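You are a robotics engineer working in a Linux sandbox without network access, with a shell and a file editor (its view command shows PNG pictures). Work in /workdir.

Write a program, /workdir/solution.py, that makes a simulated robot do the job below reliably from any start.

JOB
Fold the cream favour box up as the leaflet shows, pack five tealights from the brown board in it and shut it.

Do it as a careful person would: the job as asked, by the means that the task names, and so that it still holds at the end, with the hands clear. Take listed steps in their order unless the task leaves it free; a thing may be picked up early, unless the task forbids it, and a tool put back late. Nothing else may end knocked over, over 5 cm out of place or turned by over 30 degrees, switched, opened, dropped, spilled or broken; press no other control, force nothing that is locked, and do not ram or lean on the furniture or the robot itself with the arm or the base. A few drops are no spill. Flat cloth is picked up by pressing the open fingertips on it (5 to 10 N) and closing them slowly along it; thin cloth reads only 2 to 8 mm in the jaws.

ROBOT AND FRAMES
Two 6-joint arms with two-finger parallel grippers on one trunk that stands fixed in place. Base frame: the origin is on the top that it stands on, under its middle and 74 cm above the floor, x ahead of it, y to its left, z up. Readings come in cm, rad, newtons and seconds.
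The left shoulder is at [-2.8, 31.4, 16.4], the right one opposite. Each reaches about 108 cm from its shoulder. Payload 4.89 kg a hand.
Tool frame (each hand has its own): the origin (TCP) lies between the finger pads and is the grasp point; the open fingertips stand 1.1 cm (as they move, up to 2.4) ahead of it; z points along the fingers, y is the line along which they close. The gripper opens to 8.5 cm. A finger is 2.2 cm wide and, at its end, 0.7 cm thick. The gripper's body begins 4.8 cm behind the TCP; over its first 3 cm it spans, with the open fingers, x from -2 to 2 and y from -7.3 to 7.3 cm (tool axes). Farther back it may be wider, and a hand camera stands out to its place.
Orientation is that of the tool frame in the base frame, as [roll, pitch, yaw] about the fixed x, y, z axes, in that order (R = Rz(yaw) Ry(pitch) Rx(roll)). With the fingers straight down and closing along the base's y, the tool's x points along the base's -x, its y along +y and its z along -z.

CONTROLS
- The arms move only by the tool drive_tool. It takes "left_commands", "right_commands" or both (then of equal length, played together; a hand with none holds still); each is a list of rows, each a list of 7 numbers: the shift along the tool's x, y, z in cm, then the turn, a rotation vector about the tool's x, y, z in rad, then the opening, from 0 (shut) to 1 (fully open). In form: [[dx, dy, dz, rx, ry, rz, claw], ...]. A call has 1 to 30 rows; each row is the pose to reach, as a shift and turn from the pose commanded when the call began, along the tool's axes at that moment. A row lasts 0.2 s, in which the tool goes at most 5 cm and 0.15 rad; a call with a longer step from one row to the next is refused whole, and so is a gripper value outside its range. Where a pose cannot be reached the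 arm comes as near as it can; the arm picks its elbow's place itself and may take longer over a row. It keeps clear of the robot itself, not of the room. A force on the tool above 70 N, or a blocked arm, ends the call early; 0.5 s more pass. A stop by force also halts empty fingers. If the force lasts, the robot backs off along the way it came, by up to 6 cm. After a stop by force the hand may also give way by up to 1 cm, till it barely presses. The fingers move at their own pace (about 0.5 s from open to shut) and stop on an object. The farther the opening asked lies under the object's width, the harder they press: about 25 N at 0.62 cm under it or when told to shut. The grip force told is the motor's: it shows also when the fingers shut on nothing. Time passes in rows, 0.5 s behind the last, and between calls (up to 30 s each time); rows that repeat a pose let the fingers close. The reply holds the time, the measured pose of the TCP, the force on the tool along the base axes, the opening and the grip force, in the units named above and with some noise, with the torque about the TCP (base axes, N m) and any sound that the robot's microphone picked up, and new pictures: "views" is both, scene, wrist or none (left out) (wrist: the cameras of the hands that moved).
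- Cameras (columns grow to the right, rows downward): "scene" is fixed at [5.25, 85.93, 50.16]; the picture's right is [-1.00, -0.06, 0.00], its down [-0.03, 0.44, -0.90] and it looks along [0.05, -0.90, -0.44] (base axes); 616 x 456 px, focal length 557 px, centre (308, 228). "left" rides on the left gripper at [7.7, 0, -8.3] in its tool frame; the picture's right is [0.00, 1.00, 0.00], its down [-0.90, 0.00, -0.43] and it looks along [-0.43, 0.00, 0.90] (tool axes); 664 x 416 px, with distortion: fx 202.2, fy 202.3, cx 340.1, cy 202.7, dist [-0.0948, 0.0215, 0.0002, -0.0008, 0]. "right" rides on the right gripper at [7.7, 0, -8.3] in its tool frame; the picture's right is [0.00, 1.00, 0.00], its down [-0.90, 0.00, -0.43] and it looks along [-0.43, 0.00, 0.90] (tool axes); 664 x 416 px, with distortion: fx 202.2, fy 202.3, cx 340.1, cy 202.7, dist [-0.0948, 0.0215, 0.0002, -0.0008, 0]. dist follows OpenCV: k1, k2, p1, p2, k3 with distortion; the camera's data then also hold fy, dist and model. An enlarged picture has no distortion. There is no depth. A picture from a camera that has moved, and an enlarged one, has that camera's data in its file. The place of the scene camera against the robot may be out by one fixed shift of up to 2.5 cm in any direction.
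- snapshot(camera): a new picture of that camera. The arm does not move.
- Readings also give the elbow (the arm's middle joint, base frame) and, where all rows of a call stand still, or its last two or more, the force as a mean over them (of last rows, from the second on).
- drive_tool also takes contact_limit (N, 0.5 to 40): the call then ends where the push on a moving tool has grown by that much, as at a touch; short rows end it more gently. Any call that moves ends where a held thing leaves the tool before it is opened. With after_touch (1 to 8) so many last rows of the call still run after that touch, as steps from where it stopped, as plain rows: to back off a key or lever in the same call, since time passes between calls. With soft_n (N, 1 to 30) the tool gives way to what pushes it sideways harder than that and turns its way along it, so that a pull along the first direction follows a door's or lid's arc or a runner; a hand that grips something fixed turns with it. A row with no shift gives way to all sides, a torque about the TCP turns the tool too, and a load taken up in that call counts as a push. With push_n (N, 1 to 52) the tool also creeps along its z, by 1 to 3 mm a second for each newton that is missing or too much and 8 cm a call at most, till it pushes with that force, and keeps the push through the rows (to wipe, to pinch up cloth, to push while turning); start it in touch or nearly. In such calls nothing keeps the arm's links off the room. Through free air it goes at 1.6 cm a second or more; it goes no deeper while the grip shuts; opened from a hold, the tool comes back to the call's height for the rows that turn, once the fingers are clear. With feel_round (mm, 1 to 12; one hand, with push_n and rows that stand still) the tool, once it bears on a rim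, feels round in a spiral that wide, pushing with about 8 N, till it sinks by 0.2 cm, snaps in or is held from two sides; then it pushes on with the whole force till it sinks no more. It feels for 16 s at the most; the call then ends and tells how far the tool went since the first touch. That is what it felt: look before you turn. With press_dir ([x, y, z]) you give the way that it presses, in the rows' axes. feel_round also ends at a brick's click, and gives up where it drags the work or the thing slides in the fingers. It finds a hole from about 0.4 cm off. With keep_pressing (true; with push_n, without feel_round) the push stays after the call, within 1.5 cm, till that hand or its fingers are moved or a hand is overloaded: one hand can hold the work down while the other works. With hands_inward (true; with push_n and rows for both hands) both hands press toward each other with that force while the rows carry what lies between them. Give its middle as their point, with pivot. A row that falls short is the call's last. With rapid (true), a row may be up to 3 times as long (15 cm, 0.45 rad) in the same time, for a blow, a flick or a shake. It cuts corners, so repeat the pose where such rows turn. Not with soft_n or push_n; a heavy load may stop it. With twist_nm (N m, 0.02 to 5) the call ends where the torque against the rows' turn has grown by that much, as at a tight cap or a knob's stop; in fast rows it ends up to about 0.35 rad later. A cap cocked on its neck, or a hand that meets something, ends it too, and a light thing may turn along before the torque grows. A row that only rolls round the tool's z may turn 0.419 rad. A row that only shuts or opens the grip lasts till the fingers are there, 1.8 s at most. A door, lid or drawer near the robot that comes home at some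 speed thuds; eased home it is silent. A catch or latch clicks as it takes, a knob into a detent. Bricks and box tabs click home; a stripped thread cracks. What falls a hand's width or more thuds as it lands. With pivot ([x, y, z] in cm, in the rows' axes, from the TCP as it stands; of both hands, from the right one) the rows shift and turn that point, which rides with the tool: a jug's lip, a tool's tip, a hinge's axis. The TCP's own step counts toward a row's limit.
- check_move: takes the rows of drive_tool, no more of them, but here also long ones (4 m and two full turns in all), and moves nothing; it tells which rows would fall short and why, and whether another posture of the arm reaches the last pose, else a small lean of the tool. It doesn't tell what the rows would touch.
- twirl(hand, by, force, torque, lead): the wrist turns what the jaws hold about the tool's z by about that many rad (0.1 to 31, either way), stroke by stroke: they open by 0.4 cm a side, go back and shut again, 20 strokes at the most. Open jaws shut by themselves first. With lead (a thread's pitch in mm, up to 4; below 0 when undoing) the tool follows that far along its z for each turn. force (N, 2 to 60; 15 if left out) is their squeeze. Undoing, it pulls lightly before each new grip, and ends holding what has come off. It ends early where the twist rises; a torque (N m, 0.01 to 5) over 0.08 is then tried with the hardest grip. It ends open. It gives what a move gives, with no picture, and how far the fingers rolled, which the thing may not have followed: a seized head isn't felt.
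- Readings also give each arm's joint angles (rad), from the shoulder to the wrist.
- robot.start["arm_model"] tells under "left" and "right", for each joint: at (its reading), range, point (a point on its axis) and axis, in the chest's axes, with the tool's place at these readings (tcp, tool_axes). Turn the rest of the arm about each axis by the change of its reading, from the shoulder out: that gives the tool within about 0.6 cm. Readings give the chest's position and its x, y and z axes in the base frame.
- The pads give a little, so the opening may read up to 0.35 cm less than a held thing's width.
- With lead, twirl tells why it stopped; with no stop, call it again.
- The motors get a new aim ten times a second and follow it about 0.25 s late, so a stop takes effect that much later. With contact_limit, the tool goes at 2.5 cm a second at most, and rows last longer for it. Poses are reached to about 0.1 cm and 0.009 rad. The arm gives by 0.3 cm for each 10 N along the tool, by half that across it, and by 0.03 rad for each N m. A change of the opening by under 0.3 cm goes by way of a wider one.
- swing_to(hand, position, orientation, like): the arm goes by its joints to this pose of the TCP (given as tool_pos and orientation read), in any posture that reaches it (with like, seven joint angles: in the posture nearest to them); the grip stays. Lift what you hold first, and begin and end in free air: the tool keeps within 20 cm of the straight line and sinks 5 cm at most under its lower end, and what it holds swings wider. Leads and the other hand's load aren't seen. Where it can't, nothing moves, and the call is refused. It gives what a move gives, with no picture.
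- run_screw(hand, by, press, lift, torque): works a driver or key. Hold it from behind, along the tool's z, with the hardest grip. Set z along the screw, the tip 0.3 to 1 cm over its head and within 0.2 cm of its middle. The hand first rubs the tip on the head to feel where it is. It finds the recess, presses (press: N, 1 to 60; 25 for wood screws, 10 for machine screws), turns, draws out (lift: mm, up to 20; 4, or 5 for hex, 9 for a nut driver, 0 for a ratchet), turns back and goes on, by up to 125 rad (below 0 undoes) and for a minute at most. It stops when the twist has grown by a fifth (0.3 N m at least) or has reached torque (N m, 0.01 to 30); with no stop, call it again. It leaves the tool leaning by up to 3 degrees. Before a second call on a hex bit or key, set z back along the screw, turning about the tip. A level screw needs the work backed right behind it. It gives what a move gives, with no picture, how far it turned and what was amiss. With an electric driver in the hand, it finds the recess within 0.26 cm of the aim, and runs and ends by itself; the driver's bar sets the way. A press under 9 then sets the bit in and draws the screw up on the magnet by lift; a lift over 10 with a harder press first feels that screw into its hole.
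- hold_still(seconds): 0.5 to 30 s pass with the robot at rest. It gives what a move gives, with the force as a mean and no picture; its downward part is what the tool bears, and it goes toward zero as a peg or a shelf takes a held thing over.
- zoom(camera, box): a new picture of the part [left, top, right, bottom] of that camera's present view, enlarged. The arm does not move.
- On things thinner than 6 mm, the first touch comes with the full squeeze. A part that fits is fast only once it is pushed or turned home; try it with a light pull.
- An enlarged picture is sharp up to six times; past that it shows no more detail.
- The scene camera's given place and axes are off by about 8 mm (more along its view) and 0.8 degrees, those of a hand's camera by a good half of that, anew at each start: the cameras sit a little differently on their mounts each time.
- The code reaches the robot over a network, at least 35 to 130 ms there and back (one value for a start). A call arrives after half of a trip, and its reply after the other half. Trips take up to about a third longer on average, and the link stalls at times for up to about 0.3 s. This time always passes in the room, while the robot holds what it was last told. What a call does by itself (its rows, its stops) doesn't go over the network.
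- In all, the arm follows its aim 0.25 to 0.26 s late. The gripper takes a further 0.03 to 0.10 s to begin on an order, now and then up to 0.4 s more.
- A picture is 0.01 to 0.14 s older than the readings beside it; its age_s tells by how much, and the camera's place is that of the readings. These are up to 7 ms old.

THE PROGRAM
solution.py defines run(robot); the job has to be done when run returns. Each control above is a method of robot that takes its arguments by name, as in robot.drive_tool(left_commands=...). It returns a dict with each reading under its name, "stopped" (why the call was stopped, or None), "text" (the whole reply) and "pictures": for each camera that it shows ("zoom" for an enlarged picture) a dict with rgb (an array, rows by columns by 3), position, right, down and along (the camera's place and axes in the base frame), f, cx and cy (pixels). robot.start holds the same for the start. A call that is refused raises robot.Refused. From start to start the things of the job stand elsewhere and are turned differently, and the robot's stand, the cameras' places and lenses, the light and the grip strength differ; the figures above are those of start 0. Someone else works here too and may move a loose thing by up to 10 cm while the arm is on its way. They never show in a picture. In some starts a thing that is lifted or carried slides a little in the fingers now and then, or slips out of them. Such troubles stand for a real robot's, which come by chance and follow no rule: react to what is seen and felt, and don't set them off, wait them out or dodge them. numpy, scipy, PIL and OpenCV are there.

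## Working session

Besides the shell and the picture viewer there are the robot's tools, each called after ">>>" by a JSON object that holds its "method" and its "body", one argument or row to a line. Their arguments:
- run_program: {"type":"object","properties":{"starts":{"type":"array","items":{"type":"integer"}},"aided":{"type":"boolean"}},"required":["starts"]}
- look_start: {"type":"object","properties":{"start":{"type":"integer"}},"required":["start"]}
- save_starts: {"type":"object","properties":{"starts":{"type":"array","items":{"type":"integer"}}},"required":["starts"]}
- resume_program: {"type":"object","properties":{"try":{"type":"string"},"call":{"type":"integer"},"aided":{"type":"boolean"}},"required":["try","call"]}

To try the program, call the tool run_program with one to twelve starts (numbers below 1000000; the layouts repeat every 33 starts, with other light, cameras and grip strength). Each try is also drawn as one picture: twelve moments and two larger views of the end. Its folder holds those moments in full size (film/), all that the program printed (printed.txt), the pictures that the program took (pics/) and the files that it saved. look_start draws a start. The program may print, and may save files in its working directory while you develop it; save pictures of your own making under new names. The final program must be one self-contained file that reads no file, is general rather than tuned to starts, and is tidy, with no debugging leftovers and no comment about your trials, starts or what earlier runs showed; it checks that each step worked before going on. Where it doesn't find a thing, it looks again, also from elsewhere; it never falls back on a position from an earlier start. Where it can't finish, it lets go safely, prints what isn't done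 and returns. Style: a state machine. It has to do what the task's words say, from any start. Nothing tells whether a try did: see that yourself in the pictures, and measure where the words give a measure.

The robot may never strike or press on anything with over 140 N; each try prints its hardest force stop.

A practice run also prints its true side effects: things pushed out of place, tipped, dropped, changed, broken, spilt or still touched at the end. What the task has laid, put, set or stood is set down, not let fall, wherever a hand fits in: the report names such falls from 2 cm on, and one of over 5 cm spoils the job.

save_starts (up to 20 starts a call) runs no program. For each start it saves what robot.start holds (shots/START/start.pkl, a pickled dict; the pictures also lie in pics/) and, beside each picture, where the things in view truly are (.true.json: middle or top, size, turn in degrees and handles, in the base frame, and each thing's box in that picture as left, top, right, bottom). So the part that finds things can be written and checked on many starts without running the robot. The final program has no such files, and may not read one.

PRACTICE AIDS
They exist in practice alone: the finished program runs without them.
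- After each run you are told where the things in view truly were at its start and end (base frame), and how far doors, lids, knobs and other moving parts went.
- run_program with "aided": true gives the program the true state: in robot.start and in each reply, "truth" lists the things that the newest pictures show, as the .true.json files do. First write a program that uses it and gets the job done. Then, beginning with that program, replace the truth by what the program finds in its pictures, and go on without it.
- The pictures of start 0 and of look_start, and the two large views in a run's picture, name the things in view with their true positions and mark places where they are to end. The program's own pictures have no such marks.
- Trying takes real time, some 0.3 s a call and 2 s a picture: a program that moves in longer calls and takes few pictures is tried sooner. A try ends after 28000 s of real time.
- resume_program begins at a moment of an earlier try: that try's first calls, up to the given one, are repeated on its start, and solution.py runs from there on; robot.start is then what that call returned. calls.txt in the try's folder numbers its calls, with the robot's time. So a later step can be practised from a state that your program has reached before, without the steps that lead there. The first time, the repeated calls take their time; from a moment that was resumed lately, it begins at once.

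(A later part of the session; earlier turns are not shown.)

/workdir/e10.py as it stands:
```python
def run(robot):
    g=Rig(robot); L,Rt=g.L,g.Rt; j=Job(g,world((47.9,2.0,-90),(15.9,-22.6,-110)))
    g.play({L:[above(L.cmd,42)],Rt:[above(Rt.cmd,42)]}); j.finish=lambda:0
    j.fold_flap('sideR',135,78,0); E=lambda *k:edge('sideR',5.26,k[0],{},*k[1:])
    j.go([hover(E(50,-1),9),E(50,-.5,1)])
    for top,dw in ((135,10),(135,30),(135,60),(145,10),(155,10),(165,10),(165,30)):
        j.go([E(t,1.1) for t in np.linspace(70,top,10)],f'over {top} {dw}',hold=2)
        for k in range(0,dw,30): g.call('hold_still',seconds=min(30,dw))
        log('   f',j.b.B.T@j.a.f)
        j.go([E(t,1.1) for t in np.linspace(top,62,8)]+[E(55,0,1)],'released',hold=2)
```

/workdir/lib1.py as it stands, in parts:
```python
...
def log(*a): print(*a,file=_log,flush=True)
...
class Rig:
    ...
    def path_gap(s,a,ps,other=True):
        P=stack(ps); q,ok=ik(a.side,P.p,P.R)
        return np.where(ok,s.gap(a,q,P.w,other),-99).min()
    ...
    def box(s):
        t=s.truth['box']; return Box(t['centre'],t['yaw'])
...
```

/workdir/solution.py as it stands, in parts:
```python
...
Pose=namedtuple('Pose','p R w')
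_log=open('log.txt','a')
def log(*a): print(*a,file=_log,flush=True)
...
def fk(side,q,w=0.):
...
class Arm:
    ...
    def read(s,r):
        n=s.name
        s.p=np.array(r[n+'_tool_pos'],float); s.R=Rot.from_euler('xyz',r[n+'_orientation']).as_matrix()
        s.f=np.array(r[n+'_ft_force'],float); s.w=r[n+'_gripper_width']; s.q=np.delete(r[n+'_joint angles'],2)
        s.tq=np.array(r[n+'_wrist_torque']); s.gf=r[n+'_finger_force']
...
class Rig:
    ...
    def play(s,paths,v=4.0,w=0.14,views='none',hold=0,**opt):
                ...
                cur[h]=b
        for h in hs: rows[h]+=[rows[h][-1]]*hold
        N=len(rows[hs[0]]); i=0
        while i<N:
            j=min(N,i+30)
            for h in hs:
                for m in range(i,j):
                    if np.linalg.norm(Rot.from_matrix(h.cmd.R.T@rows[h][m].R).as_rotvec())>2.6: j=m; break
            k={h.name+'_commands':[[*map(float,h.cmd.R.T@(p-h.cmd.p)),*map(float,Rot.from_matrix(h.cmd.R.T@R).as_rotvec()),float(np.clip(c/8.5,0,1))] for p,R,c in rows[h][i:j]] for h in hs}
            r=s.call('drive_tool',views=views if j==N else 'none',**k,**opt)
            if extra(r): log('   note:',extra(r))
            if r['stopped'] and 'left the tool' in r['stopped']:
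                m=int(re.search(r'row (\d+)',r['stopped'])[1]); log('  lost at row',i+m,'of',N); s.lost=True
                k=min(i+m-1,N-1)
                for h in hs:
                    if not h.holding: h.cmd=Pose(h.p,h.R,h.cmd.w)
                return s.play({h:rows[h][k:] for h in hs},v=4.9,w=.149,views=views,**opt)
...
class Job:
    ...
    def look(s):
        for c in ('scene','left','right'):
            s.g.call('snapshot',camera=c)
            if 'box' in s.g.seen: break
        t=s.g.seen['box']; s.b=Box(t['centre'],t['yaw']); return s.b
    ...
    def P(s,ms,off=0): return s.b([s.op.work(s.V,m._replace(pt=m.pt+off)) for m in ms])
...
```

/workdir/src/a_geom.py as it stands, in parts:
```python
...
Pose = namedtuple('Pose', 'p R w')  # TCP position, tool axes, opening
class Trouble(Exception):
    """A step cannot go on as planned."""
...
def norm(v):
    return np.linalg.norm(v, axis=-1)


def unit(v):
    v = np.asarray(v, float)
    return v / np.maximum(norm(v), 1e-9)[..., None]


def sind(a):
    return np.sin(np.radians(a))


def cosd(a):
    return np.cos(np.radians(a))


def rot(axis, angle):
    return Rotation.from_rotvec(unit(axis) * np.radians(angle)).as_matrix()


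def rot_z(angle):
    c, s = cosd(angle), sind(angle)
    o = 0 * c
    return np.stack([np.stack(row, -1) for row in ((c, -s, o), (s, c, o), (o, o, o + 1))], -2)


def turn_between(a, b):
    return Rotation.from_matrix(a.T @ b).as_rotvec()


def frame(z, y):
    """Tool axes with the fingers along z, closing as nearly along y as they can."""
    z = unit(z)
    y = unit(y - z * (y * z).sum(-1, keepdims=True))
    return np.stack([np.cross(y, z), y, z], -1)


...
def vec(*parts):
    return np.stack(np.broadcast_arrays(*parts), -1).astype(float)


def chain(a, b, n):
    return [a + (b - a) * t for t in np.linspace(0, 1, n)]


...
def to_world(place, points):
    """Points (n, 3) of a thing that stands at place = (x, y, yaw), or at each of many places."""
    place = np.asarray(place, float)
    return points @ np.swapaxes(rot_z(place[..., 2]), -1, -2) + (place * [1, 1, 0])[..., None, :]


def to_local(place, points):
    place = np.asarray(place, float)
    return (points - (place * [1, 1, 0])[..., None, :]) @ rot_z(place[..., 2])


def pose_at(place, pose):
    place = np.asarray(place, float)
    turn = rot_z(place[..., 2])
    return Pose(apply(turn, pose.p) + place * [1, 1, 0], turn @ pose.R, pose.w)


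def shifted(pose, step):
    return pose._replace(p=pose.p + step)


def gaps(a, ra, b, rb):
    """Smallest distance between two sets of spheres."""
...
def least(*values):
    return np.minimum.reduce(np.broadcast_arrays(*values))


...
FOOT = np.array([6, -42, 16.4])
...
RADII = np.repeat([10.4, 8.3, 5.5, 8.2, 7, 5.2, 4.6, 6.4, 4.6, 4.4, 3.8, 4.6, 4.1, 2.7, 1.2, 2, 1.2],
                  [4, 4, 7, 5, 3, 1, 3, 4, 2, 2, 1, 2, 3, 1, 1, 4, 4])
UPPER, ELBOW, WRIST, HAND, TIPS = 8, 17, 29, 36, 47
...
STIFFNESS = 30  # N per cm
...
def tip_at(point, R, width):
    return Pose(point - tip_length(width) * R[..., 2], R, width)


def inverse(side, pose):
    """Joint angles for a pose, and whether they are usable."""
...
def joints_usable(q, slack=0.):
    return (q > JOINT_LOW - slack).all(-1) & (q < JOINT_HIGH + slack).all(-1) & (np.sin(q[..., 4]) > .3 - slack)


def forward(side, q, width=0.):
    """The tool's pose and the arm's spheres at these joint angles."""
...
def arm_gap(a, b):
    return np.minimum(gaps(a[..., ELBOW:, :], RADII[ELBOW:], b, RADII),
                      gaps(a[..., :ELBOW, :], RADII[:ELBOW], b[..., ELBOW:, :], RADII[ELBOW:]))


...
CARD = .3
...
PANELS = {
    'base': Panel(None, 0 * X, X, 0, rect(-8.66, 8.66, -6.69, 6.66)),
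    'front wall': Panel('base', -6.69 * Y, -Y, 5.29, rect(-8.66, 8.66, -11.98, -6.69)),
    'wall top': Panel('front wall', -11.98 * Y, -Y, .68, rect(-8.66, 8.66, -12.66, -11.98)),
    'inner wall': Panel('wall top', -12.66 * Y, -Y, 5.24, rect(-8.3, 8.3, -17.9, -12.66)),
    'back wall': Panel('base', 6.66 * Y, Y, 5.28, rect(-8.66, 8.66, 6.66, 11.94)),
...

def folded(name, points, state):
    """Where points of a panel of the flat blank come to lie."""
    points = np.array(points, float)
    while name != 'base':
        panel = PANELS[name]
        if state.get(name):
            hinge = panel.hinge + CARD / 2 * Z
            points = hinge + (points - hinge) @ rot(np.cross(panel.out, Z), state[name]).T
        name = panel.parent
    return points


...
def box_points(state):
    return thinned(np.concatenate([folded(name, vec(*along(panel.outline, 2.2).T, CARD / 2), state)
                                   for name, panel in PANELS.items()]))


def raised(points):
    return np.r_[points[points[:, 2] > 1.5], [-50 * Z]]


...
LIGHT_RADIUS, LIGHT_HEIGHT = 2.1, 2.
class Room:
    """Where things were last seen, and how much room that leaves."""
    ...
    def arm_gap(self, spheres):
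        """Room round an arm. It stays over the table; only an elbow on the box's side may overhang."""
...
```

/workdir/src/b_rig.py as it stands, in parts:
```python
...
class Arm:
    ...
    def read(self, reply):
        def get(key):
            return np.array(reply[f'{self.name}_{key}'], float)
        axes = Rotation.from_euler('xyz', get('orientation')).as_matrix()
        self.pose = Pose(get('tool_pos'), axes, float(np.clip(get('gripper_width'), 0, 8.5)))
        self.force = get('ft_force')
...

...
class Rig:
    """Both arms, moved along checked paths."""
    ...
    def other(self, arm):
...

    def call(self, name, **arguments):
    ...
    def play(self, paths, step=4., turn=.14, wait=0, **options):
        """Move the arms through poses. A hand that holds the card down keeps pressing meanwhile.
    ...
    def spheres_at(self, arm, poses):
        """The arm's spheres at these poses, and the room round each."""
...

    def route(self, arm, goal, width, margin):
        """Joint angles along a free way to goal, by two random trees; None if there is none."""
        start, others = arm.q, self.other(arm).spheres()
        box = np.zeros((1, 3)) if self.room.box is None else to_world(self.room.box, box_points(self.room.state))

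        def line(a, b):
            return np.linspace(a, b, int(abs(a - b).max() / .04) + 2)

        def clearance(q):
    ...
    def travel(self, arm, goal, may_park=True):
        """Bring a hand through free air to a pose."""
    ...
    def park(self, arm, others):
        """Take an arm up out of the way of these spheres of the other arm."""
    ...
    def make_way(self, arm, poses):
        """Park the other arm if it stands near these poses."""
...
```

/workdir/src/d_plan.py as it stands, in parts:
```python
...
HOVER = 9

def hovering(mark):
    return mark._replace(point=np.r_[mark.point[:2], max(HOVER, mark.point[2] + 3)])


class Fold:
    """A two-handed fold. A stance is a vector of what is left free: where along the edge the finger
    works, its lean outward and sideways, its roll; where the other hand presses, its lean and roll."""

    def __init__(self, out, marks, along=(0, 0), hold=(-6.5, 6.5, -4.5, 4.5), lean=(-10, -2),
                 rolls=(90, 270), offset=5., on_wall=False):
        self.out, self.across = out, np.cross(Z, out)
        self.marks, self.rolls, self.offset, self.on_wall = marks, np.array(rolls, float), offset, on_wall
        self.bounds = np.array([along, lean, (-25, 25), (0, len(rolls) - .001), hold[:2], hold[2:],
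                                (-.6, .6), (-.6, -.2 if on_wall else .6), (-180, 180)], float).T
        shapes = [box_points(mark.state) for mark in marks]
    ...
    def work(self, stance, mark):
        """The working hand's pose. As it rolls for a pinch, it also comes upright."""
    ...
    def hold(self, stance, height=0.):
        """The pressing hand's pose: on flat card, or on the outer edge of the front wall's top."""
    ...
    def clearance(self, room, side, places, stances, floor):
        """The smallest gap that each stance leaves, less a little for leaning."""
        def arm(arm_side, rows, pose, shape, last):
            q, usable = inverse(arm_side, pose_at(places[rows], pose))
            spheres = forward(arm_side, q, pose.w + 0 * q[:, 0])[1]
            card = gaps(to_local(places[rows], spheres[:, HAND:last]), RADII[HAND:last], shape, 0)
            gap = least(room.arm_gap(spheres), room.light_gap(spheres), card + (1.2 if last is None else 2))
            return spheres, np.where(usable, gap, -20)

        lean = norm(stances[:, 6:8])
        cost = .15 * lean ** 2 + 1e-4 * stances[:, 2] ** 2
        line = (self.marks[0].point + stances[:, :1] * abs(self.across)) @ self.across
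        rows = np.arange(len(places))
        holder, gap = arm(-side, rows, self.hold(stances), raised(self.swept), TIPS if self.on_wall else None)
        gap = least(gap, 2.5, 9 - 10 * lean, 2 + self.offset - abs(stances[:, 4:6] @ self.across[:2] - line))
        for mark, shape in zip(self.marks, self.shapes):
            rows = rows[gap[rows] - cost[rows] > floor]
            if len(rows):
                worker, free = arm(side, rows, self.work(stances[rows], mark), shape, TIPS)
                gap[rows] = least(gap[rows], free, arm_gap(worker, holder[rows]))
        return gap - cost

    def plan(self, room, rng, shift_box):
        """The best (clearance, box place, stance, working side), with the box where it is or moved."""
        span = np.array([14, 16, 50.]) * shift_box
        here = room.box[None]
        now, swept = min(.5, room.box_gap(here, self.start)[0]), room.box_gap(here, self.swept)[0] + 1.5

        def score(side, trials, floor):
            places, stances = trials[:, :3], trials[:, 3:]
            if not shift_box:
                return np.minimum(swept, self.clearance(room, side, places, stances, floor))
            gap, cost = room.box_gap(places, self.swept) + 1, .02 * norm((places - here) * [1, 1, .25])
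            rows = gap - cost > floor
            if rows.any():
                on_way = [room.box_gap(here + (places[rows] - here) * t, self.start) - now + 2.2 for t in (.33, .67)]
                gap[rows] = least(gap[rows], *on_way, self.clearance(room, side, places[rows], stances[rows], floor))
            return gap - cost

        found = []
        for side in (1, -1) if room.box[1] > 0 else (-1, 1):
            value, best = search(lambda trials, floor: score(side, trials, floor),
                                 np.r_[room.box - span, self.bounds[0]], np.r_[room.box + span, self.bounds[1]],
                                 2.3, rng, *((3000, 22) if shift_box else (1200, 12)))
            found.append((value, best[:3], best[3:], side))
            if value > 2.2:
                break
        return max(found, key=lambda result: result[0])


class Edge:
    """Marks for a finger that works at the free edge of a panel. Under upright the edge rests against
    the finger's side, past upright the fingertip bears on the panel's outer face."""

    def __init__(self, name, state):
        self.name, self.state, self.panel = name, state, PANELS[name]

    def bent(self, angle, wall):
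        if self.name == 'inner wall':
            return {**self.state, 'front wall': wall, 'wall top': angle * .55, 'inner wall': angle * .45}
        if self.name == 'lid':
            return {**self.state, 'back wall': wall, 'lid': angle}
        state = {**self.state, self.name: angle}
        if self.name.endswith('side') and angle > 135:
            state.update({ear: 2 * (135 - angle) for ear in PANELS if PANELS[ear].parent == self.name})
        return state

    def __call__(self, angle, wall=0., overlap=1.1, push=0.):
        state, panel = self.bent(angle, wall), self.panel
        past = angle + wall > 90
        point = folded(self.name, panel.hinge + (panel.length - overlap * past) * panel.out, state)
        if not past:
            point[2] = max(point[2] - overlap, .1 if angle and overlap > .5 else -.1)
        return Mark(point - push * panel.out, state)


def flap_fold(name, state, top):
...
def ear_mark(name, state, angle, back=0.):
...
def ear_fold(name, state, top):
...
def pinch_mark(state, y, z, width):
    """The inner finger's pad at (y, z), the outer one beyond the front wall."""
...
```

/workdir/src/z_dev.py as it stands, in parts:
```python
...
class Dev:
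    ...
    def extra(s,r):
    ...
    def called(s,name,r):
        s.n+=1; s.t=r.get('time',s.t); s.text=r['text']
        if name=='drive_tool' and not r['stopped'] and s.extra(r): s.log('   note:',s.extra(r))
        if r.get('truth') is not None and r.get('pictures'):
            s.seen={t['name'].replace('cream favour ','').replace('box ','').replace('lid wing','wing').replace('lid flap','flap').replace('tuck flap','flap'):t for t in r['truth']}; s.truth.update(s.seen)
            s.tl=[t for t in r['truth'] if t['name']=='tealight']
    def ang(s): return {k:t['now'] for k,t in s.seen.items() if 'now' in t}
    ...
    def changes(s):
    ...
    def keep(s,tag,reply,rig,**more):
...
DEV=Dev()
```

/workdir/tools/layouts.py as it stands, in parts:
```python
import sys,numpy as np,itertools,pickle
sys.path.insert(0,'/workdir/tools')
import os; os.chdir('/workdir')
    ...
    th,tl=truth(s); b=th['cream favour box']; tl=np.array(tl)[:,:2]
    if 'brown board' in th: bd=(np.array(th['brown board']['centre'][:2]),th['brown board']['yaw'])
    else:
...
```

```bash
cd /workdir; cat > src/e_fold.py <<'EOF'
# ---------------------------------------------------------------- folding

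def rolled_over(pose):
    return pose._replace(R=pose.R * [-1, -1, 1])


class Folder:
    """Carries out the folds."""

    def __init__(self, rig, eyes):
        self.rig, self.room, self.eyes = rig, rig.room, eyes
        self.fold = self.stance = self.worker = self.holder = None

    def box_grips(self, heading):
        """Ways to take hold of the box, as poses from above down to the hold: a pinch on a raised
        side, or two fingertips pressed on the flat base."""
        state = self.room.state
        sides = [name for name in SIDES if state.get(name, 0) > 50]
        for lean in (0, -15, 15):
            for name in sides:
                out = PANELS[name].out
                R = rot(X, lean) @ rot(Y, out[0] * (90 - state[name]) * .7) @ frame(-Z, X)
                grip = tip_at(folded(name, 11.3 * out + CARD / 2 * Z, state), R, 0.)
                ready = grip._replace(w=3.)
                yield lean, [shifted(ready, 7 * Z), shifted(ready, 3 * Z), ready, grip]
            if not sides:
                across = unit(np.cross(Z, heading + .01 * X))
                R = rot(across, lean) @ frame(-Z, across)
                yield lean, [tip_at((z + 1.1 * abs(sind(lean))) * Z, R, 5.) for z in (HOVER, 1.5, .5, -.3)]

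    def shift_box(self, goal):
        rig, start = self.rig, self.room.box
        places = np.linspace(start, goal, int(abs((goal - start) / [1, 1, 3]).max()) + 2)
        options = []
        for lean, grip in self.box_grips(to_local(start, goal[None] * [1, 1, 0])[0]):
            for poses in (grip, [rolled_over(pose) for pose in grip]):
                path = ([pose_at(start, pose) for pose in poses] + [pose_at(place, poses[-1]) for place in places]
                        + [pose_at(goal, pose) for pose in poses[::-1]])
                options += [(min(3, rig.path_gap(arm, path)) - .01 * abs(lean), arm, path) for arm in rig.arms]
        value, arm, path = max(options, key=lambda option: option[0])
        DEV.log(' shift', arm.name, round(value, 1), start, '->', goal)  #DEV
        if value < 0:
            raise Trouble('no hand can move the box')
        rig.make_way(arm, path)
        rig.travel(arm, path[0])
        self.eyes.confirm_box([arm], .6)
        if rig.play({arm: path[1:3]}, contact_limit=12):
            raise Trouble('something is under the hand')
        rig.play({arm: path[3:4]}, .4, wait=3)
        rig.play({arm: path[4:-3]})
        rig.play({arm: path[-3:-2]}, wait=3)
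        rig.play({arm: path[-2:]})
        self.eyes.view_box(arm)

    def take_stance(self, make_fold):
        """Make room for a fold, press the card down and bring the working hand over its start."""
        rig, room = self.rig, self.room
        for attempt in range(6):
            fold = make_fold(room.state)
            value, _, stance, side = fold.plan(room, rig.rng, False)
            DEV.log(' plan', round(value, 1), side, stance)  #DEV
            if value > 1.3 - .25 * attempt:
                break
            better, place, _, _ = fold.plan(room, rig.rng, True)
            DEV.log(' plan moved', round(better, 1), place)  #DEV
            if better > max(value + .3, .5):
                self.shift_box(place)
        else:
            raise Trouble('there is no room for the fold')
        self.fold, self.stance, self.worker = fold, stance, rig.arms[side > 0]
        holder = self.holder = rig.other(self.worker)
        down = [pose_at(room.box, fold.hold(stance, height)) for height in (HOVER, 3, -.7)]
        rig.make_way(holder, down)
        rig.travel(holder, down[0])
        self.eyes.confirm_box([holder], .3 if fold.on_wall else .8)
        rig.play({holder: down[1:2]})
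        if not rig.play({holder: down[2:]}, contact_limit=4) or holder.pose.p[2] > down[2].p[2] + 1.5:
            raise Trouble('the card is not at the expected height')
        DEV.log(' touch', holder.pose.p[2] - down[2].p[2] - .7, holder.force)  #DEV
        holder.holding = True
        for _ in range(2):
            sink = np.clip(((22 if fold.on_wall else 35) - holder.force[2]) / STIFFNESS, -.3, .8)
            rig.play({holder: [shifted(holder.aim, -sink * Z)]}, .4, wait=1)
        rig.travel(self.worker, self.poses([hovering(fold.marks[0])])[0])
        self.eyes.confirm_box(rig.arms, 1.2)

    def poses(self, marks, offset=0.):
        return [pose_at(self.room.box, self.fold.work(self.stance, mark._replace(point=mark.point + offset)))
                for mark in marks]

    def follow(self, marks, offset=0., **options):
        """Take the working finger through marks. Returns the force on it in the box's axes."""
        self.rig.play({self.worker: self.poses(marks, offset)}, **options)
        return self.worker.force @ rot_z(self.room.box[2])

    def let_go(self):
        holder = self.holder
        self.rig.play({holder: [shifted(holder.aim, rise * Z) for rise in (.7, 1.4, 3)]})
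        holder.holding = False
        self.rig.play({holder: [shifted(holder.aim, 6 * Z)]})

    def lift_edge(self, edge, first_top, force):
        """Raise a flat panel's edge: press against it, carry it up by friction, and grip lower."""
        out = self.fold.out
        low = edge(0, overlap=.1, push=-.9)
        felt = self.follow([shifted_mark(low, 1.5 * Z), shifted_mark(low, .4 * Z), low], wait=1)
        offset = np.clip(felt[2] - 3, -4, 10) / STIFFNESS * Z
        for _ in range(4):
            push = self.follow([edge(0, overlap=.1, push=.45)], offset, step=.6, wait=1) @ out
            DEV.say(self, 'preload')  #DEV
            offset = offset + out * (push - force) / STIFFNESS
            if push > 5:
                break
        else:
            raise Trouble('the edge is not where it was seen')
        angles = [a for a in (0, 0, 3, 7, 12, 17, 22, 28, 34, 41, 48) if a <= first_top]
        self.follow([edge(a, overlap=.1, push=.45) for a in angles], offset, wait=1)
        DEV.say(self, 'stroke 1')  #DEV
        self.follow([edge(first_top - 5, overlap=.1, push=-.8), edge(12, overlap=.9, push=-1)], offset, wait=1)
        DEV.say(self, 'rest')  #DEV
        self.follow([edge(a, overlap=.95, push=.3) for a in (11, 11, 16, 22, 29, 36, 43, 50)], offset)
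        DEV.say(self, 'stroke 2')  #DEV

    def catch_edge(self, edge, angle, wall=0.):
        """Set the finger under the edge of a panel that already stands up."""
        self.follow([shifted_mark(edge(angle, wall, push=-1.2), 2 * Z), edge(angle, wall, push=-1.2), edge(angle, wall)])

    def fold_flap(self, name, top, rest):
        self.take_stance(lambda state: flap_fold(name, state, top))
        edge, now = Edge(name, self.room.state), self.room.state.get(name, 0)
        if now < 20:
            self.lift_edge(edge, 34, 16)
        else:
            self.catch_edge(edge, min(now - 5, 75))
        self.follow([edge(a) for a in np.linspace(np.clip(now, 55, 80), top, 14)], wait=1)
        self.rig.call('hold_still', seconds=9)
        DEV.say(self, 'over')  #DEV
        away = edge(rest - 15, push=-1)
        self.follow([edge(a) for a in np.linspace(top, rest, 7)] + [away, hovering(away)])
        self.room.state = {**edge.bent(min(top, 155), 0), name: rest}
        self.let_go()

    def fold_ear(self, name, top, rest):
        self.take_stance(lambda state: ear_fold(name, state, top))
        state = self.room.state
        now = state.get(name, 0)
        self.follow([ear_mark(name, state, now, back) for back in (1.5, .3)]
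                    + [ear_mark(name, state, a) for a in np.linspace(now, top, 15)], wait=1)
        self.rig.call('hold_still', seconds=8)
        DEV.say(self, 'over')  #DEV
        away = ear_mark(name, state, rest - 13, 1)
        self.follow([ear_mark(name, state, a) for a in np.linspace(top, rest - 5, 6)] + [away, hovering(away)])
        self.room.state = {**state, name: rest}
        self.let_go()

    def fold_front(self):
        self.take_stance(front_fold)
        state = self.room.state
        edge = Edge('inner wall', state)
        self.lift_edge(edge, 48, 16)
        self.follow([edge(a) for a in (55, 62, 70)])
        DEV.say(self, 'bent')  #DEV
        self.follow([edge(70, wall) for wall in np.linspace(6, 60, 7)])
        DEV.say(self, 'rise')  #DEV
        self.follow([edge(70, wall) for wall in (70, 79, 86)])
        DEV.say(self, 'up')  #DEV
        self.follow([edge(a, 86) for a in (77, 84, 90)])
        DEV.say(self, 'over')  #DEV
        self.follow([edge(90, 86)._replace(roll=roll) for roll in range(10, 91, 10)])
        DEV.say(self, 'rolled')  #DEV
        self.follow([pinch_mark(state, -2.6, 5.9, w) for w in range(7)], wait=1)
        DEV.say(self, 'open')  #DEV
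        self.follow([pinch_mark(state, -2.6, z, w) for z, w in ((5.2, 6), (4.5, 6), (4.5, 5.1), (4.4, 4.3))], wait=1)
        DEV.say(self, 'catch')  #DEV
        for y, z in ((-2.95, 3.7), (-3.35, 3.1), (-3.8, 2.6), (-4.3, 2.2), (-4.8, 2), (-5.3, 1.8), (-5.85, 1.8)):
            self.follow([pinch_mark(state, y, z, y + 6.86)], wait=1)
            DEV.say(self, f'tuck {y}')  #DEV
        self.rig.play({self.worker: [self.worker.aim._replace(w=0.)]}, wait=4)
        DEV.say(self, 'squeeze')  #DEV
        away = pinch_mark(state, -4.85, 1.8, 3)
        self.follow([away], wait=2)
        self.follow([hovering(away)])
        self.room.state = {**state, **dict.fromkeys(FRONT + SIDES + EARS[:2], 90)}
        self.let_go()

    def shut_lid(self):
        self.take_stance(lid_fold)
        edge = Edge('lid', self.room.state)
        self.lift_edge(edge, 34, 9)
        self.follow([edge(a) for a in (55, 60)])
        DEV.say(self, 'lid')  #DEV
        for angle, wall in ((60, 15), (60, 35), (60, 55), (60, 70), (70, 75), (80, 80), (85, 85), (90, 90)):
            self.follow([edge(angle, wall)], step=1.5)
            DEV.say(self, f'lid {angle} {wall}')  #DEV
        self.follow([hovering(edge(90, 90))])
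        self.let_go()


EOF
python3 - <<'EOF'
import re
p='/workdir/src/a_geom.py'; s=open(p).read()
s=s.replace('''

def folded(name, points, state):''','''SIDES = ['left side', 'right side']
EARS = ['left front ear', 'right front ear', 'left back ear', 'right back ear']
FRONT = ['front wall', 'wall top', 'inner wall']
LID_FLAPS = ['left wing', 'right wing', 'flap']


def folded(name, points, state):''')
open(p,'w').write(s)
p='/workdir/src/d_plan.py'; s=open(p).read()
s=s.replace('''def hovering(mark):''','''def shifted_mark(mark, step):
    return mark._replace(point=mark.point + step)


def hovering(mark):''')
open(p,'w').write(s)
p='/workdir/src/b_rig.py'; s=open(p).read()
s=s.replace('''    def route(self''','''    def path_gap(self, arm, poses):
        spheres, gap = self.spheres_at(arm, poses)
        q = inverse(arm.side, Pose(*map(np.array, zip(*poses))))[0]
        return gap.min() if abs(np.diff(q, axis=0)).max(initial=0) < 2 else -20

    def route(self''')
open(p,'w').write(s)
EOF
cat > src/f_pack.py <<'EOF'
EOF
cat tmp/layouts.pkl | python3 -c "
import pickle,sys,numpy as np
L=pickle.load(sys.stdin.buffer)
for k in (L if isinstance(L,dict) else range(len(L))):
    l=L[k]; print(k,np.round(l['box'][0][:2]),l['box'][1],np.round(l['board'][0][:2]),l['board'][1],np.round(l['lf'][0][:2]),l['lf'][1],l['edge'])
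"
```

```text
0 [14. 18.] -170.0 [ 10. -24.] -87.0 [41. -2.] -105.0 65
1 [18. 16.] 149.0 [ 17. -21.] 82 [47.  3.] -95.0 65
2 [17. 25.] 165.0 [ 11. -19.] 87 [44. 16.] -104.0 65
3 [12. 27.] -168.0 [ 18. -21.] -26 [47. 14.] -90.0 65
4 [ 8. 22.] -172.0 [ 12. -22.] 168.0 [43.  7.] -104.0 65
5 [18. 28.] 15.0 [ 20. -13.] -154.0 [48.  1.] -86.0 65
6 [ 8. 20.] -144.0 [ 20. -21.] -105.0 [44. 15.] -88.0 65
7 [12. 26.] -160.0 [ 20. -12.] 87 [49. 12.] -85.0 65
8 [10. 25.] -178.0 [ 17. -20.] 1 [42. 22.] -86.0 65
9 [ 7. 22.] 156.0 [ 12. -22.] -176.0 [42.  6.] -79.0 65
10 [ 9. 18.] 156.0 [ 14. -20.] -100.0 [42. 15.] -97.0 65
11 [13. 22.] 3.0 [ 16. -23.] -110.0 [48.  2.] -90.0 65
12 [ 9. 21.] 158.0 [ 21. -24.] -75.0 [43. 16.] -99.0 65
13 [11. 17.] 156.0 [ 16. -21.] -93.0 [45.  2.] -85.0 65
14 [ 18. -19.] -3.0 [15. 21.] 79 [-18. -12.] 90 31
15 [ 9. 24.] 156.0 [ 15. -18.] -9.0 [46. 11.] -75.0 65
16 [  9. -21.] 6.0 [14. 22.] 88 [-18. -12.] 90 30
17 [20. 20.] 19.0 [ 20. -13.] 25.0 [47. 12.] -88.0 65
18 [12. 22.] -142.0 [ 24. -18.] -1 [48.  5.] -100.0 65
19 [ 14. -20.] 18.0 [11. 20.] 82 [-18. -12.] 90 28
20 [ 17. -26.] -17.0 [18. 20.] -82 [-18. -12.] 90 33
21 [  6. -24.] -33.0 [ 9. 24.] -69.0 [-18. -12.] 90 25.5
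22 [ 5. 20.] -155.0 [ 12. -19.] -76.0 [39. 14.] -90.0 65
23 [18. 26.] 159.0 [ 17. -20.] 61 [47.  4.] -93.0 65
24 [15. 22.] -179.0 [ 15. -17.] -84 [43. -3.] -96.0 65
25 [18. 28.] -8.0 [ 11. -17.] 88 [48. -0.] -93.0 65
26 [14. 23.] -170.0 [ 12. -15.] 87 [45. 10.] -85.0 65
27 [ 8. 22.] 160.0 [ 20. -18.] -96.0 [42. 21.] -96.0 65
28 [ 4. 21.] 143.0 [  9. -24.] -82 [37. 18.] -85.0 65
29 [ 17. -26.] 169.0 [ 8. 25.] 87 [-18. -12.] 90 29
30 [ 9. 27.] -7.0 [ 15. -25.] -103.0 [38. 10.] -97.0 65
31 [12. 22.] 171.0 [ 11. -18.] -90 [40. -3.] -98.0 65
32 [ 8. 21.] 155.0 [ 21. -17.] -11 [49.  9.] -94.0 65
```

```bash
cd /workdir; python3 - <<'EOF'
p='/workdir/src/d_plan.py'; s=open(p).read()
old=s[s.index('    def plan(self, room'):s.index('class Edge:')]
s=s.replace(old,'\n')
task='''class Task:
    """Something to do at the box. A stance is a vector of the choices left free, within self.bounds;
    self.start and self.swept are the box's points before and during the work."""

    def clearance(self, room, side, places, stances, floor):
        """The smallest gap that each stance leaves; those under floor need not be exact."""
        raise NotImplementedError

'''+old
s=s.replace('''class Fold:
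    """A two-handed fold. A stance is a vector of what is left free: where along the edge the finger
    works, its lean outward and sideways, its roll; where the other hand presses, its lean and roll."""''',task+'''class Fold(Task):
    """A two-handed fold. Its stance: where along the edge the finger works, its lean outward and
    sideways, its roll; where the other hand presses, its lean and roll."""''')
s=s.replace('''        """The smallest gap that each stance leaves, less a little for leaning."""\n''','')
open(p,'w').write(s)
p='/workdir/src/e_fold.py'; s=open(p).read()
a=s.index('    def take_stance'); b=s.index('        holder = self.holder = rig.other')
s=s[:a]+'''    def make_room(self, make_task):
        """Plan a task, moving the box if there is no room for it: (task, stance, working arm)."""
        rig, room = self.rig, self.room
        for attempt in range(6):
            task = make_task(room.state)
            value, _, stance, side = task.plan(room, rig.rng, False)
            DEV.log(' plan', round(value, 1), side, stance)  #DEV
            if value > 1.3 - .25 * attempt:
                return task, stance, rig.arms[side > 0]
            better, place, _, _ = task.plan(room, rig.rng, True)
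            DEV.log(' plan moved', round(better, 1), place)  #DEV
            if better > max(value + .3, .5):
                self.shift_box(place)
        raise Trouble('there is no room to work')

    def take_stance(self, make_fold):
        """Press the card down and bring the working hand over the start of a fold."""
        rig, room = self.rig, self.room
        fold, stance, _ = self.fold, self.stance, self.worker = self.make_room(make_fold)
'''+s[b:]
open(p,'w').write(s)
EOF
cat > src/f_pack.py <<'EOF'
# ---------------------------------------------------------------- packing
# A tealight is lowered where there is room and slid to its place: (the way the fingers close, path).

SPOTS = [(0, [(5.6, -.1)]), (90, [(0, 1.5), (1.5, 3.4), (2.7, 3.4)]),
         (90, [(-2, -.5), (-2.6, 1.5), (-2.6, 3.4), (-.6, 3.4)]), (0, [(-5.6, .1)]), (90, [(0, -2.9), (0, -1.4)])]
GRIP_DEPTH, CARRY_HEIGHT = 1.2, 7.2


def light_grip(foot, yaw, lean, width=0.):
    """The pose that holds a tealight standing at foot."""
    R = rot_z(yaw) @ frame(vec(sind(lean), 0, -cosd(lean)), Y)
    return tip_at(foot + (LIGHT_HEIGHT - GRIP_DEPTH) * Z, R, 2 * LIGHT_RADIUS)._replace(w=width)


class Placing(Task):
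    """One tealight's way into the box. Its stance: which tealight, the hand's roll as it takes it,
    its lean, and which way round it stands in the box."""

    def __init__(self, room, spot):
        self.yaw, self.path = spot
        self.feet = room.lights - LIGHT_HEIGHT / 2 * Z
        self.bounds = np.array([(0, len(self.feet) - .001), (-180, 180), (-20, 20), (0, 1.999)]).T
        self.start = self.swept = box_points(room.state)

    def take(self, stance, height=0., width=6.5):
        return light_grip(self.feet[stance[..., 0].astype(int)] + height * Z, stance[..., 1], stance[..., 2], width)

    def put(self, stance, point, height=CARD, width=0.):
        return light_grip(vec(*point, height), self.yaw + 180 * stance[..., 3].astype(int), stance[..., 2], width)

    def clearance(self, room, side, places, stances, floor):
        def arm(pose):
            q, usable = inverse(side, pose)
            spheres = forward(side, q, pose.w + 0 * q[:, 0])[1]
            return q, spheres, np.where(usable, room.arm_gap(spheres), -20)

        taking, spheres, gap = arm(self.take(stances))
        neighbours = np.array([np.r_[np.delete(room.lights, i, 0), [-50 * Z]] for i in range(len(self.feet))])
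        hand, radii = spheres[:, HAND:], RADII[HAND:]
        gap = least(gap, 2.5, arm(self.take(stances, 14))[2], gaps(to_local(places, hand), radii, raised(self.start), 0) + 1.5,
                    gaps(hand, radii, neighbours[stances[:, 0].astype(int)], 2.1) + 2)
        for point, height in ((self.path[-1], CARD), (self.path[0], CARD), (self.path[0], CARRY_HEIGHT)):
            putting, _, free = arm(pose_at(places, self.put(stances, point, height, 5.)))
            gap = np.minimum(gap, free)
        return gap - .03 * abs(stances[:, 2]) - .03 * abs(taking - putting)[:, 5]


class Packer:
    """Carries tealights into the box."""

    def __init__(self, folder):
        self.folder, self.rig, self.room, self.eyes = folder, folder.rig, folder.room, folder.eyes

    def carry(self, arm, goal):
        """Straight and level if that way is free."""
        start, turn = arm.aim, turn_between(arm.aim.R, goal.R)
        line = [Pose(start.p + (goal.p - start.p) * t, start.R @ Rotation.from_rotvec(turn * t).as_matrix(), 0.)
                for t in np.linspace(0, 1, 16)]
        spheres = self.rig.spheres_at(arm, line)[0]
        if min(self.rig.path_gap(arm, line), arm_gap(spheres, self.rig.other(arm).spheres()).min()) > 1:
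            self.rig.play({arm: [goal]}, 3.)
        else:
            DEV.log(' carry by route')  #DEV
            self.rig.travel(arm, goal)

    def pack_one(self, spot):
        rig, room = self.rig, self.room
        task, stance, arm = self.folder.make_room(lambda state: Placing(room, spot))
        index = int(stance[0])

        def put(*arguments):
            return pose_at(room.box, task.put(stance, *arguments))

        rig.make_way(arm, [task.take(stance), task.take(stance, 14), put(task.path[0]), put(task.path[0], 14)])
        rig.travel(arm, task.take(stance, 12))
        task.feet[index] = self.eyes.find_light(arm, index) - LIGHT_HEIGHT / 2 * Z
        rig.play({arm: [task.take(stance, 2.5)]})
        if rig.play({arm: [task.take(stance)]}, contact_limit=6):
            raise Trouble('a finger met something')
        rig.play({arm: [task.take(stance, width=0.)]}, wait=3)
        rig.lost_hold = False
        rig.play({arm: [task.take(stance, 1, 0.), task.take(stance, CARRY_HEIGHT - task.feet[index, 2], 0.)]}, 2.5)
        DEV.log(' lifted', arm.pose.w, arm.force, rig.lost_hold)  #DEV
        self.carry(arm, put(task.path[0], CARRY_HEIGHT))
        DEV.log(' carried', arm.pose.w, arm.force, rig.lost_hold)  #DEV
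        touched = rig.play({arm: [put(task.path[0], CARD - .1)]}, contact_limit=4)
        DEV.log(' down', touched, arm.pose.p[2] - put(task.path[0]).p[2], arm.pose.w, arm.force)  #DEV
        rig.play({arm: [put(point, CARD + .12) for point in task.path] + [put(task.path[-1])]}, 1., wait=1)
        DEV.log(' slid', arm.pose.w, arm.force)  #DEV
        width = 2 * LIGHT_RADIUS + .6
        rig.play({arm: [put(task.path[-1], CARD, width)]}, wait=3)
        DEV.log(' open', arm.pose.w, arm.force)  #DEV
        rig.play({arm: [put(task.path[-1], height, width) for height in (1.5, 3, 10)]})
        room.lights = np.delete(room.lights, index, 0)


EOF
cat > src/c_eyes.py <<'EOF'
# ---------------------------------------------------------------- looking

class Eyes:
    def __init__(self, rig):
        self.rig, self.room = rig, rig.room

    def go_look(self, target, yaws, heights, favourite=None):
        """Bring a hand's camera over a point, with the other hand out of the view. Returns the arm."""
        rig, options = self.rig, []
        for arm in rig.arms:
            for rank, height in enumerate(heights):
                for yaw in yaws:
                    for lean in (0, -15, 15):
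                        R = rot_z(yaw) @ frame(vec(0, sind(lean), -cosd(lean)), Y)
                        pose = Pose(target - height * R[:, 2] - 3 * R[:, 0], R, 0.)
                        turn = abs(inverse(arm.side, pose)[0] - arm.q).max()
                        value = min(rig.path_gap(arm, [pose]), 3) - .3 * rank - .03 * abs(lean) - .1 * turn
                        options.append((value + .4 * (arm is favourite), arm, pose))
        value, arm, pose = max(options, key=lambda option: option[0])
        if value < 0:
            raise Trouble('no hand can look from there')
        idle, spheres = rig.other(arm), rig.spheres_at(arm, [pose])[0]
        sight = np.array(chain(target, pose.p, 5))
        if arm_gap(spheres, idle.spheres()).min() < 5 or gaps(idle.spheres()[ELBOW:], RADII[ELBOW:], sight, 0) < 14:
            rig.park(idle, spheres)
        rig.travel(arm, pose)
        return arm


EOF
cat > src/y_truth.py <<'EOF'
LAYOUTS=pickle.load(open('/workdir/tmp/layouts.pkl','rb')) if 0 else None
class TruthEyes(Eyes):
    def shoot(s,tag,arms,**more):
        pics={}; seen={}; tl=[]
        for a in arms:
            r=s.rig.call('snapshot',camera=getattr(a,'name',a)); pics.update(r['pictures']); seen.update(DEV.seen); tl+=[t for t in DEV.tl if t['centre'] not in [u['centre'] for u in tl]]
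        DEV.seen=seen; DEV.tl=tl; DEV.keep(tag,dict(pictures=pics),s.rig,state=dict(s.room.state),box=s.room.box,**more)
    def survey(s):
        rig,room=s.rig,s.room
        DEV.called('start',rig.robot.start); DEV.keep('start',rig.robot.start,rig)
        for a in rig.arms:
            if abs(a.pose.p[1])>66:
                foot=FOOT*[1,a.side,1]; d=(a.pose.p-foot)*[1,1,0]; rig.play({a:[shifted(a.aim,-d*(1-34/norm(d)))]})
        rig.play({a:[Pose(np.r_[a.aim.p[:2],44],a.aim.R,0.)] for a in rig.arms})
        for a in sorted(rig.arms,key=lambda a:-a.side*a.pose.p[1]): rig.travel(a,Pose(vec(26,-18*a.side,46),frame(-Z,Y),0.))
        s.shoot('survey',[*rig.arms,'scene'])
        room.board=DEV.place('brown board'); room.leaflet=DEV.place('leaflet') if 'leaflet' in DEV.truth else np.array([-18,-12,90.])
        room.table_edge=25 if room.leaflet[0]<0 else 60
        room.lights=np.array([t['centre'] for t in DEV.tl]); room.box=DEV.place('box'); DEV.log('survey',room.box,room.board,room.leaflet,len(room.lights))
    def view_box(s,fav=None):
        room=s.room; a=s.go_look(to_world(room.box,np.array([[0,3.,0]]))[0],room.box[2]+np.array([0,180,20,-20,160,200]),(24,29,34),fav)
        s.shoot('view',[a]); room.box=DEV.place('box'); room.state={**room.state,**DEV.ang()}
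        DEV.log(f'[{DEV.n}] t={DEV.t} view',a.name,room.box,DEV.changes())
    def confirm_box(s,arms,tol):
        s.shoot('confirm',arms)
        if 'box' in DEV.seen:
            p=DEV.place('box'); d=norm((p-s.room.box)*[1,1,.2]); s.room.box=p
            if d>tol: DEV.log('MOVED',p,d); raise Trouble('the box has moved')
    def find_light(s,arm,i):
        s.shoot('light',[arm]); c=np.array([t['centre'] for t in DEV.tl]); c=c[norm(c-s.room.lights[i]).argmin()]
        if norm(c-s.room.lights[i])>.5: DEV.log('LIGHT MOVED',c,s.room.lights[i])
        return c
def say(f,tag):
    a=f.worker; force=a.force@rot_z(f.room.box[2]); n=DEV.n; ex=DEV.extra(dict(text=DEV.text))
    if DEV.verbose(tag): f.rig.call('snapshot',camera=a.name)
    DEV.log(f'  [{n}]',tag,'f',np.round([force@f.fold.out,force@f.fold.across,force[2]],1),'w',a.pose.w,'hf',f.holder.force[2],DEV.changes(),ex)
DEV.say=say; DEV.verbose=lambda tag:tag not in('preload','stroke 1')
EOF
cat > src/x1.py <<'EOF'
def attempt(f,*a):
    for k in range(2):
        try: DEV.log('==',f.__name__,*a); f(*a); F.eyes.view_box(F.worker); return
        except Trouble as e:
            DEV.log('TROUBLE',e)
            for arm in F.rig.arms: arm.holding=False
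            F.rig.play({arm:[shifted(arm.aim,max(0,14-arm.aim.p[2])*Z)] for arm in F.rig.arms}); F.eyes.view_box()
    raise SystemExit
def run(robot):
    global F
    rig=Rig(robot,Room()); eyes=TruthEyes(rig); F=Folder(rig,eyes); P=Packer(F)
    eyes.survey(); eyes.view_box()
    short=abs(rig.room.box[0]-17.5)<3 and abs(rig.room.box[2]-165)<3
    if not short:
        for n in SIDES: attempt(F.fold_flap,n,160,90)
        for n in EARS: attempt(F.fold_ear,n,150,86)
        attempt(F.fold_front)
        if rig.room.state['inner wall']<80: return
    for n,top,rest in zip(LID_FLAPS,(150,150,160),(90,90,97)): attempt(F.fold_flap,n,top,rest)
    for spot in SPOTS: attempt(P.pack_one,spot); DEV.log(to_local(rig.room.box,np.array([t['centre'] for t in DEV.tl])))
    if not short: attempt(F.shut_lid)
EOF
cat > mk.sh <<'EOF'
#!/bin/bash
cd /workdir; cat src/a_geom.py src/b_rig.py src/c_eyes.py src/d_plan.py src/e_fold.py src/f_pack.py src/z_dev.py "$@" > solution.py; python3 -m pyflakes solution.py 2>/dev/null; python3 -m py_compile solution.py
EOF
chmod +x mk.sh; ./mk.sh src/y_truth.py src/x1.py; python3 - <<'EOF'
import json,glob
names=set()
for f in glob.glob('/workdir/shots/*/pics/*.true.json'):
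    for t in json.load(open(f))['things']: names.add(t['name'])
print(sorted(names))
EOF
grep -h -A3 -i "contact" runs/0*/calls.txt | head -10
```

```text
['box leaflet', 'brown board', 'cream favour box', 'cream favour box back wall', 'cream favour box front wall', 'cream favour box inner wall', 'cream favour box inside', 'cream favour box left back ear', 'cream favour box left front ear', 'cream favour box left lid wing', 'cream favour box left side', 'cream favour box lid', 'cream favour box lid flap', 'cream favour box right back ear', 'cream favour box right front ear', 'cream favour box right lid wing', 'cream favour box right side', 'cream favour box wall top', 'large taped parcel', 'tealight']
```

```bash
cd /workdir; cat > tools/dry.py <<'EOF'
"""Kinematic dry run of the whole sequence with perfect perception: dry.py starts..."""
import sys,os,pickle,time,json
os.environ['OMP_NUM_THREADS']='1'
sys.path.insert(0,'/workdir/tools'); os.chdir('/workdir')
LAY=pickle.load(open('tmp/layouts.pkl','rb'))
src=open('solution.py').read().replace("open('log.txt','a')","open('/workdir/tmp/dry%d.txt','w')"%os.getpid()); exec(src)
class Fake:
    class Refused(Exception): pass
    def __init__(s,n):
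        s.start=pickle.load(open(f'shots/{n}/start.pkl','rb')); s.r={k:v for k,v in s.start.items() if k!='pictures'}; s.r['text']=''; s.t=0; s.worst=9; s.rows=0
        s.P={h:Arm(h,s.start).pose for h in('left','right')}
    def drive_tool(s,views=None,contact_limit=None,**k):
        stop=None; Sp={}
        for h,side in(('left',-1),('right',1)):
            rows=k.get(h+'_commands'); p0=s.P[h]
            if not rows: continue
            prev=p0; ps=[]
            for r in rows:
                P=Pose(p0.p+p0.R@r[:3],p0.R@Rotation.from_rotvec(r[3:6]).as_matrix(),r[6]*8.5)
                assert norm(P.p-prev.p)<=5.001 and norm(turn_between(P.R,prev.R))<=.1501 and 0<=r[6]<=1,(r,len(rows)); prev=P; ps.append(P)
            if contact_limit==4 and s.folder.holder is not None and h==s.folder.holder.name and s.mode=='fold': P=shifted(P,.65*Z); stop='touch'
            q,ok=inverse(side,Pose(*map(np.array,zip(*ps))))
            if not joints_usable(q,.1).all(): DEV.log('!!! unusable joints')
            s.P[h]=P; s.t+=.2*len(rows); q=inverse(side,P)[0]
            s.r.update({h+'_tool_pos':P.p,h+'_orientation':Rotation.from_matrix(P.R).as_euler('xyz'),h+'_gripper_width':P.w if s.mode!='pack' or P.w>0 else 4.1,h+'_joint angles':np.insert(q,2,0),h+'_ft_force':[0,0,35 if P.p[2]<9 else 0]})
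        s.t+=.6; return {**s.r,'stopped':stop,'time':s.t}
    def hold_still(s,seconds): s.t+=seconds; return {**s.r,'stopped':None,'time':s.t}
    def snapshot(s,camera): return {**s.r,'stopped':None,'time':s.t,'pictures':{}}
class DryEyes(Eyes):
    def view_box(s,fav=None):
        room=s.room; s.go_look(to_world(room.box,np.array([[0,3.,0]]))[0],room.box[2]+np.array([0,180,20,-20,160,200]),(24,29,34),fav)
    def confirm_box(s,*a): pass
    def find_light(s,arm,i): return s.room.lights[i]
DEV.say=lambda *a:0
follow=Folder.follow
def f2(self,*a,**k): follow(self,*a,**k); return self.fold.out*15+3*Z
Folder.follow=f2
sb=Folder.shift_box
def sb2(self,goal):
    v=self.eyes.view_box; self.eyes.view_box=lambda a:(setattr(self.room,'box',goal),v(a)); self.moves+=1
    try: sb(self,goal)
    finally: self.eyes.view_box=v
Folder.shift_box=sb2
mr=Folder.make_room
for n in map(int,sys.argv[1:]):
    l=LAY[n%33]; fk=Fake(n); room=Room(); rig=Rig(fk,room); eyes=DryEyes(rig); F=fk.folder=Folder(rig,eyes); P=Packer(F); F.moves=0; fk.mode='fold'; t=time.time(); out=[]
    DEV.log('#### start',n)
    try:
        for a in rig.arms:
            if abs(a.pose.p[1])>66:
                foot=FOOT*[1,a.side,1]; d=(a.pose.p-foot)*[1,1,0]; rig.play({a:[shifted(a.aim,-d*(1-34/norm(d)))]})
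        rig.play({a:[Pose(np.r_[a.aim.p[:2],44],a.aim.R,0.)] for a in rig.arms})
        room.table_edge=25 if l['lf'][0][0]<0 else 60
        room.box,room.board,room.leaflet=(np.array([*l[k][0][:2],l[k][1]],float) for k in('box','board','lf')); room.lights=np.array([[*p[:2],1.9] for p in l['tl']])
        steps=[(F.fold_flap,k,160,90) for k in SIDES]+[(F.fold_ear,k,150,86) for k in EARS]+[(F.fold_front,)]+[(F.fold_flap,*k) for k in zip(LID_FLAPS,(150,150,160),(90,90,97))]+[(P.pack_one,k) for k in SPOTS]+[(F.shut_lid,)]
        eyes.view_box()
        for f,*a in steps:
            DEV.log('==',f.__name__,*a); fk.mode='pack' if f==P.pack_one else 'fold'; m=F.moves; f(*a); eyes.view_box(F.worker); out.append(str(F.moves-m))
    except Trouble as e: out.append(f'TROUBLE {f.__name__} {a} {e}')
    print(n,''.join(out),'sim',round(fk.t),'cpu',round(time.time()-t),flush=True)
print('log','/workdir/tmp/dry%d.txt'%os.getpid())
EOF
(timeout 500 python3 tools/dry.py 11 2 &  timeout 500 python3 tools/dry.py 1 14; wait) 2>&1 | tail -30
```

```text
1 0000000010000000 sim 801 cpu 79
11 1000000101000000 sim 889 cpu 92
14 1000001000000000 sim 840 cpu 91
log /workdir/tmp/dry4467.txt
2 0100001010000000 sim 858 cpu 111
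log /workdir/tmp/dry4468.txt
```

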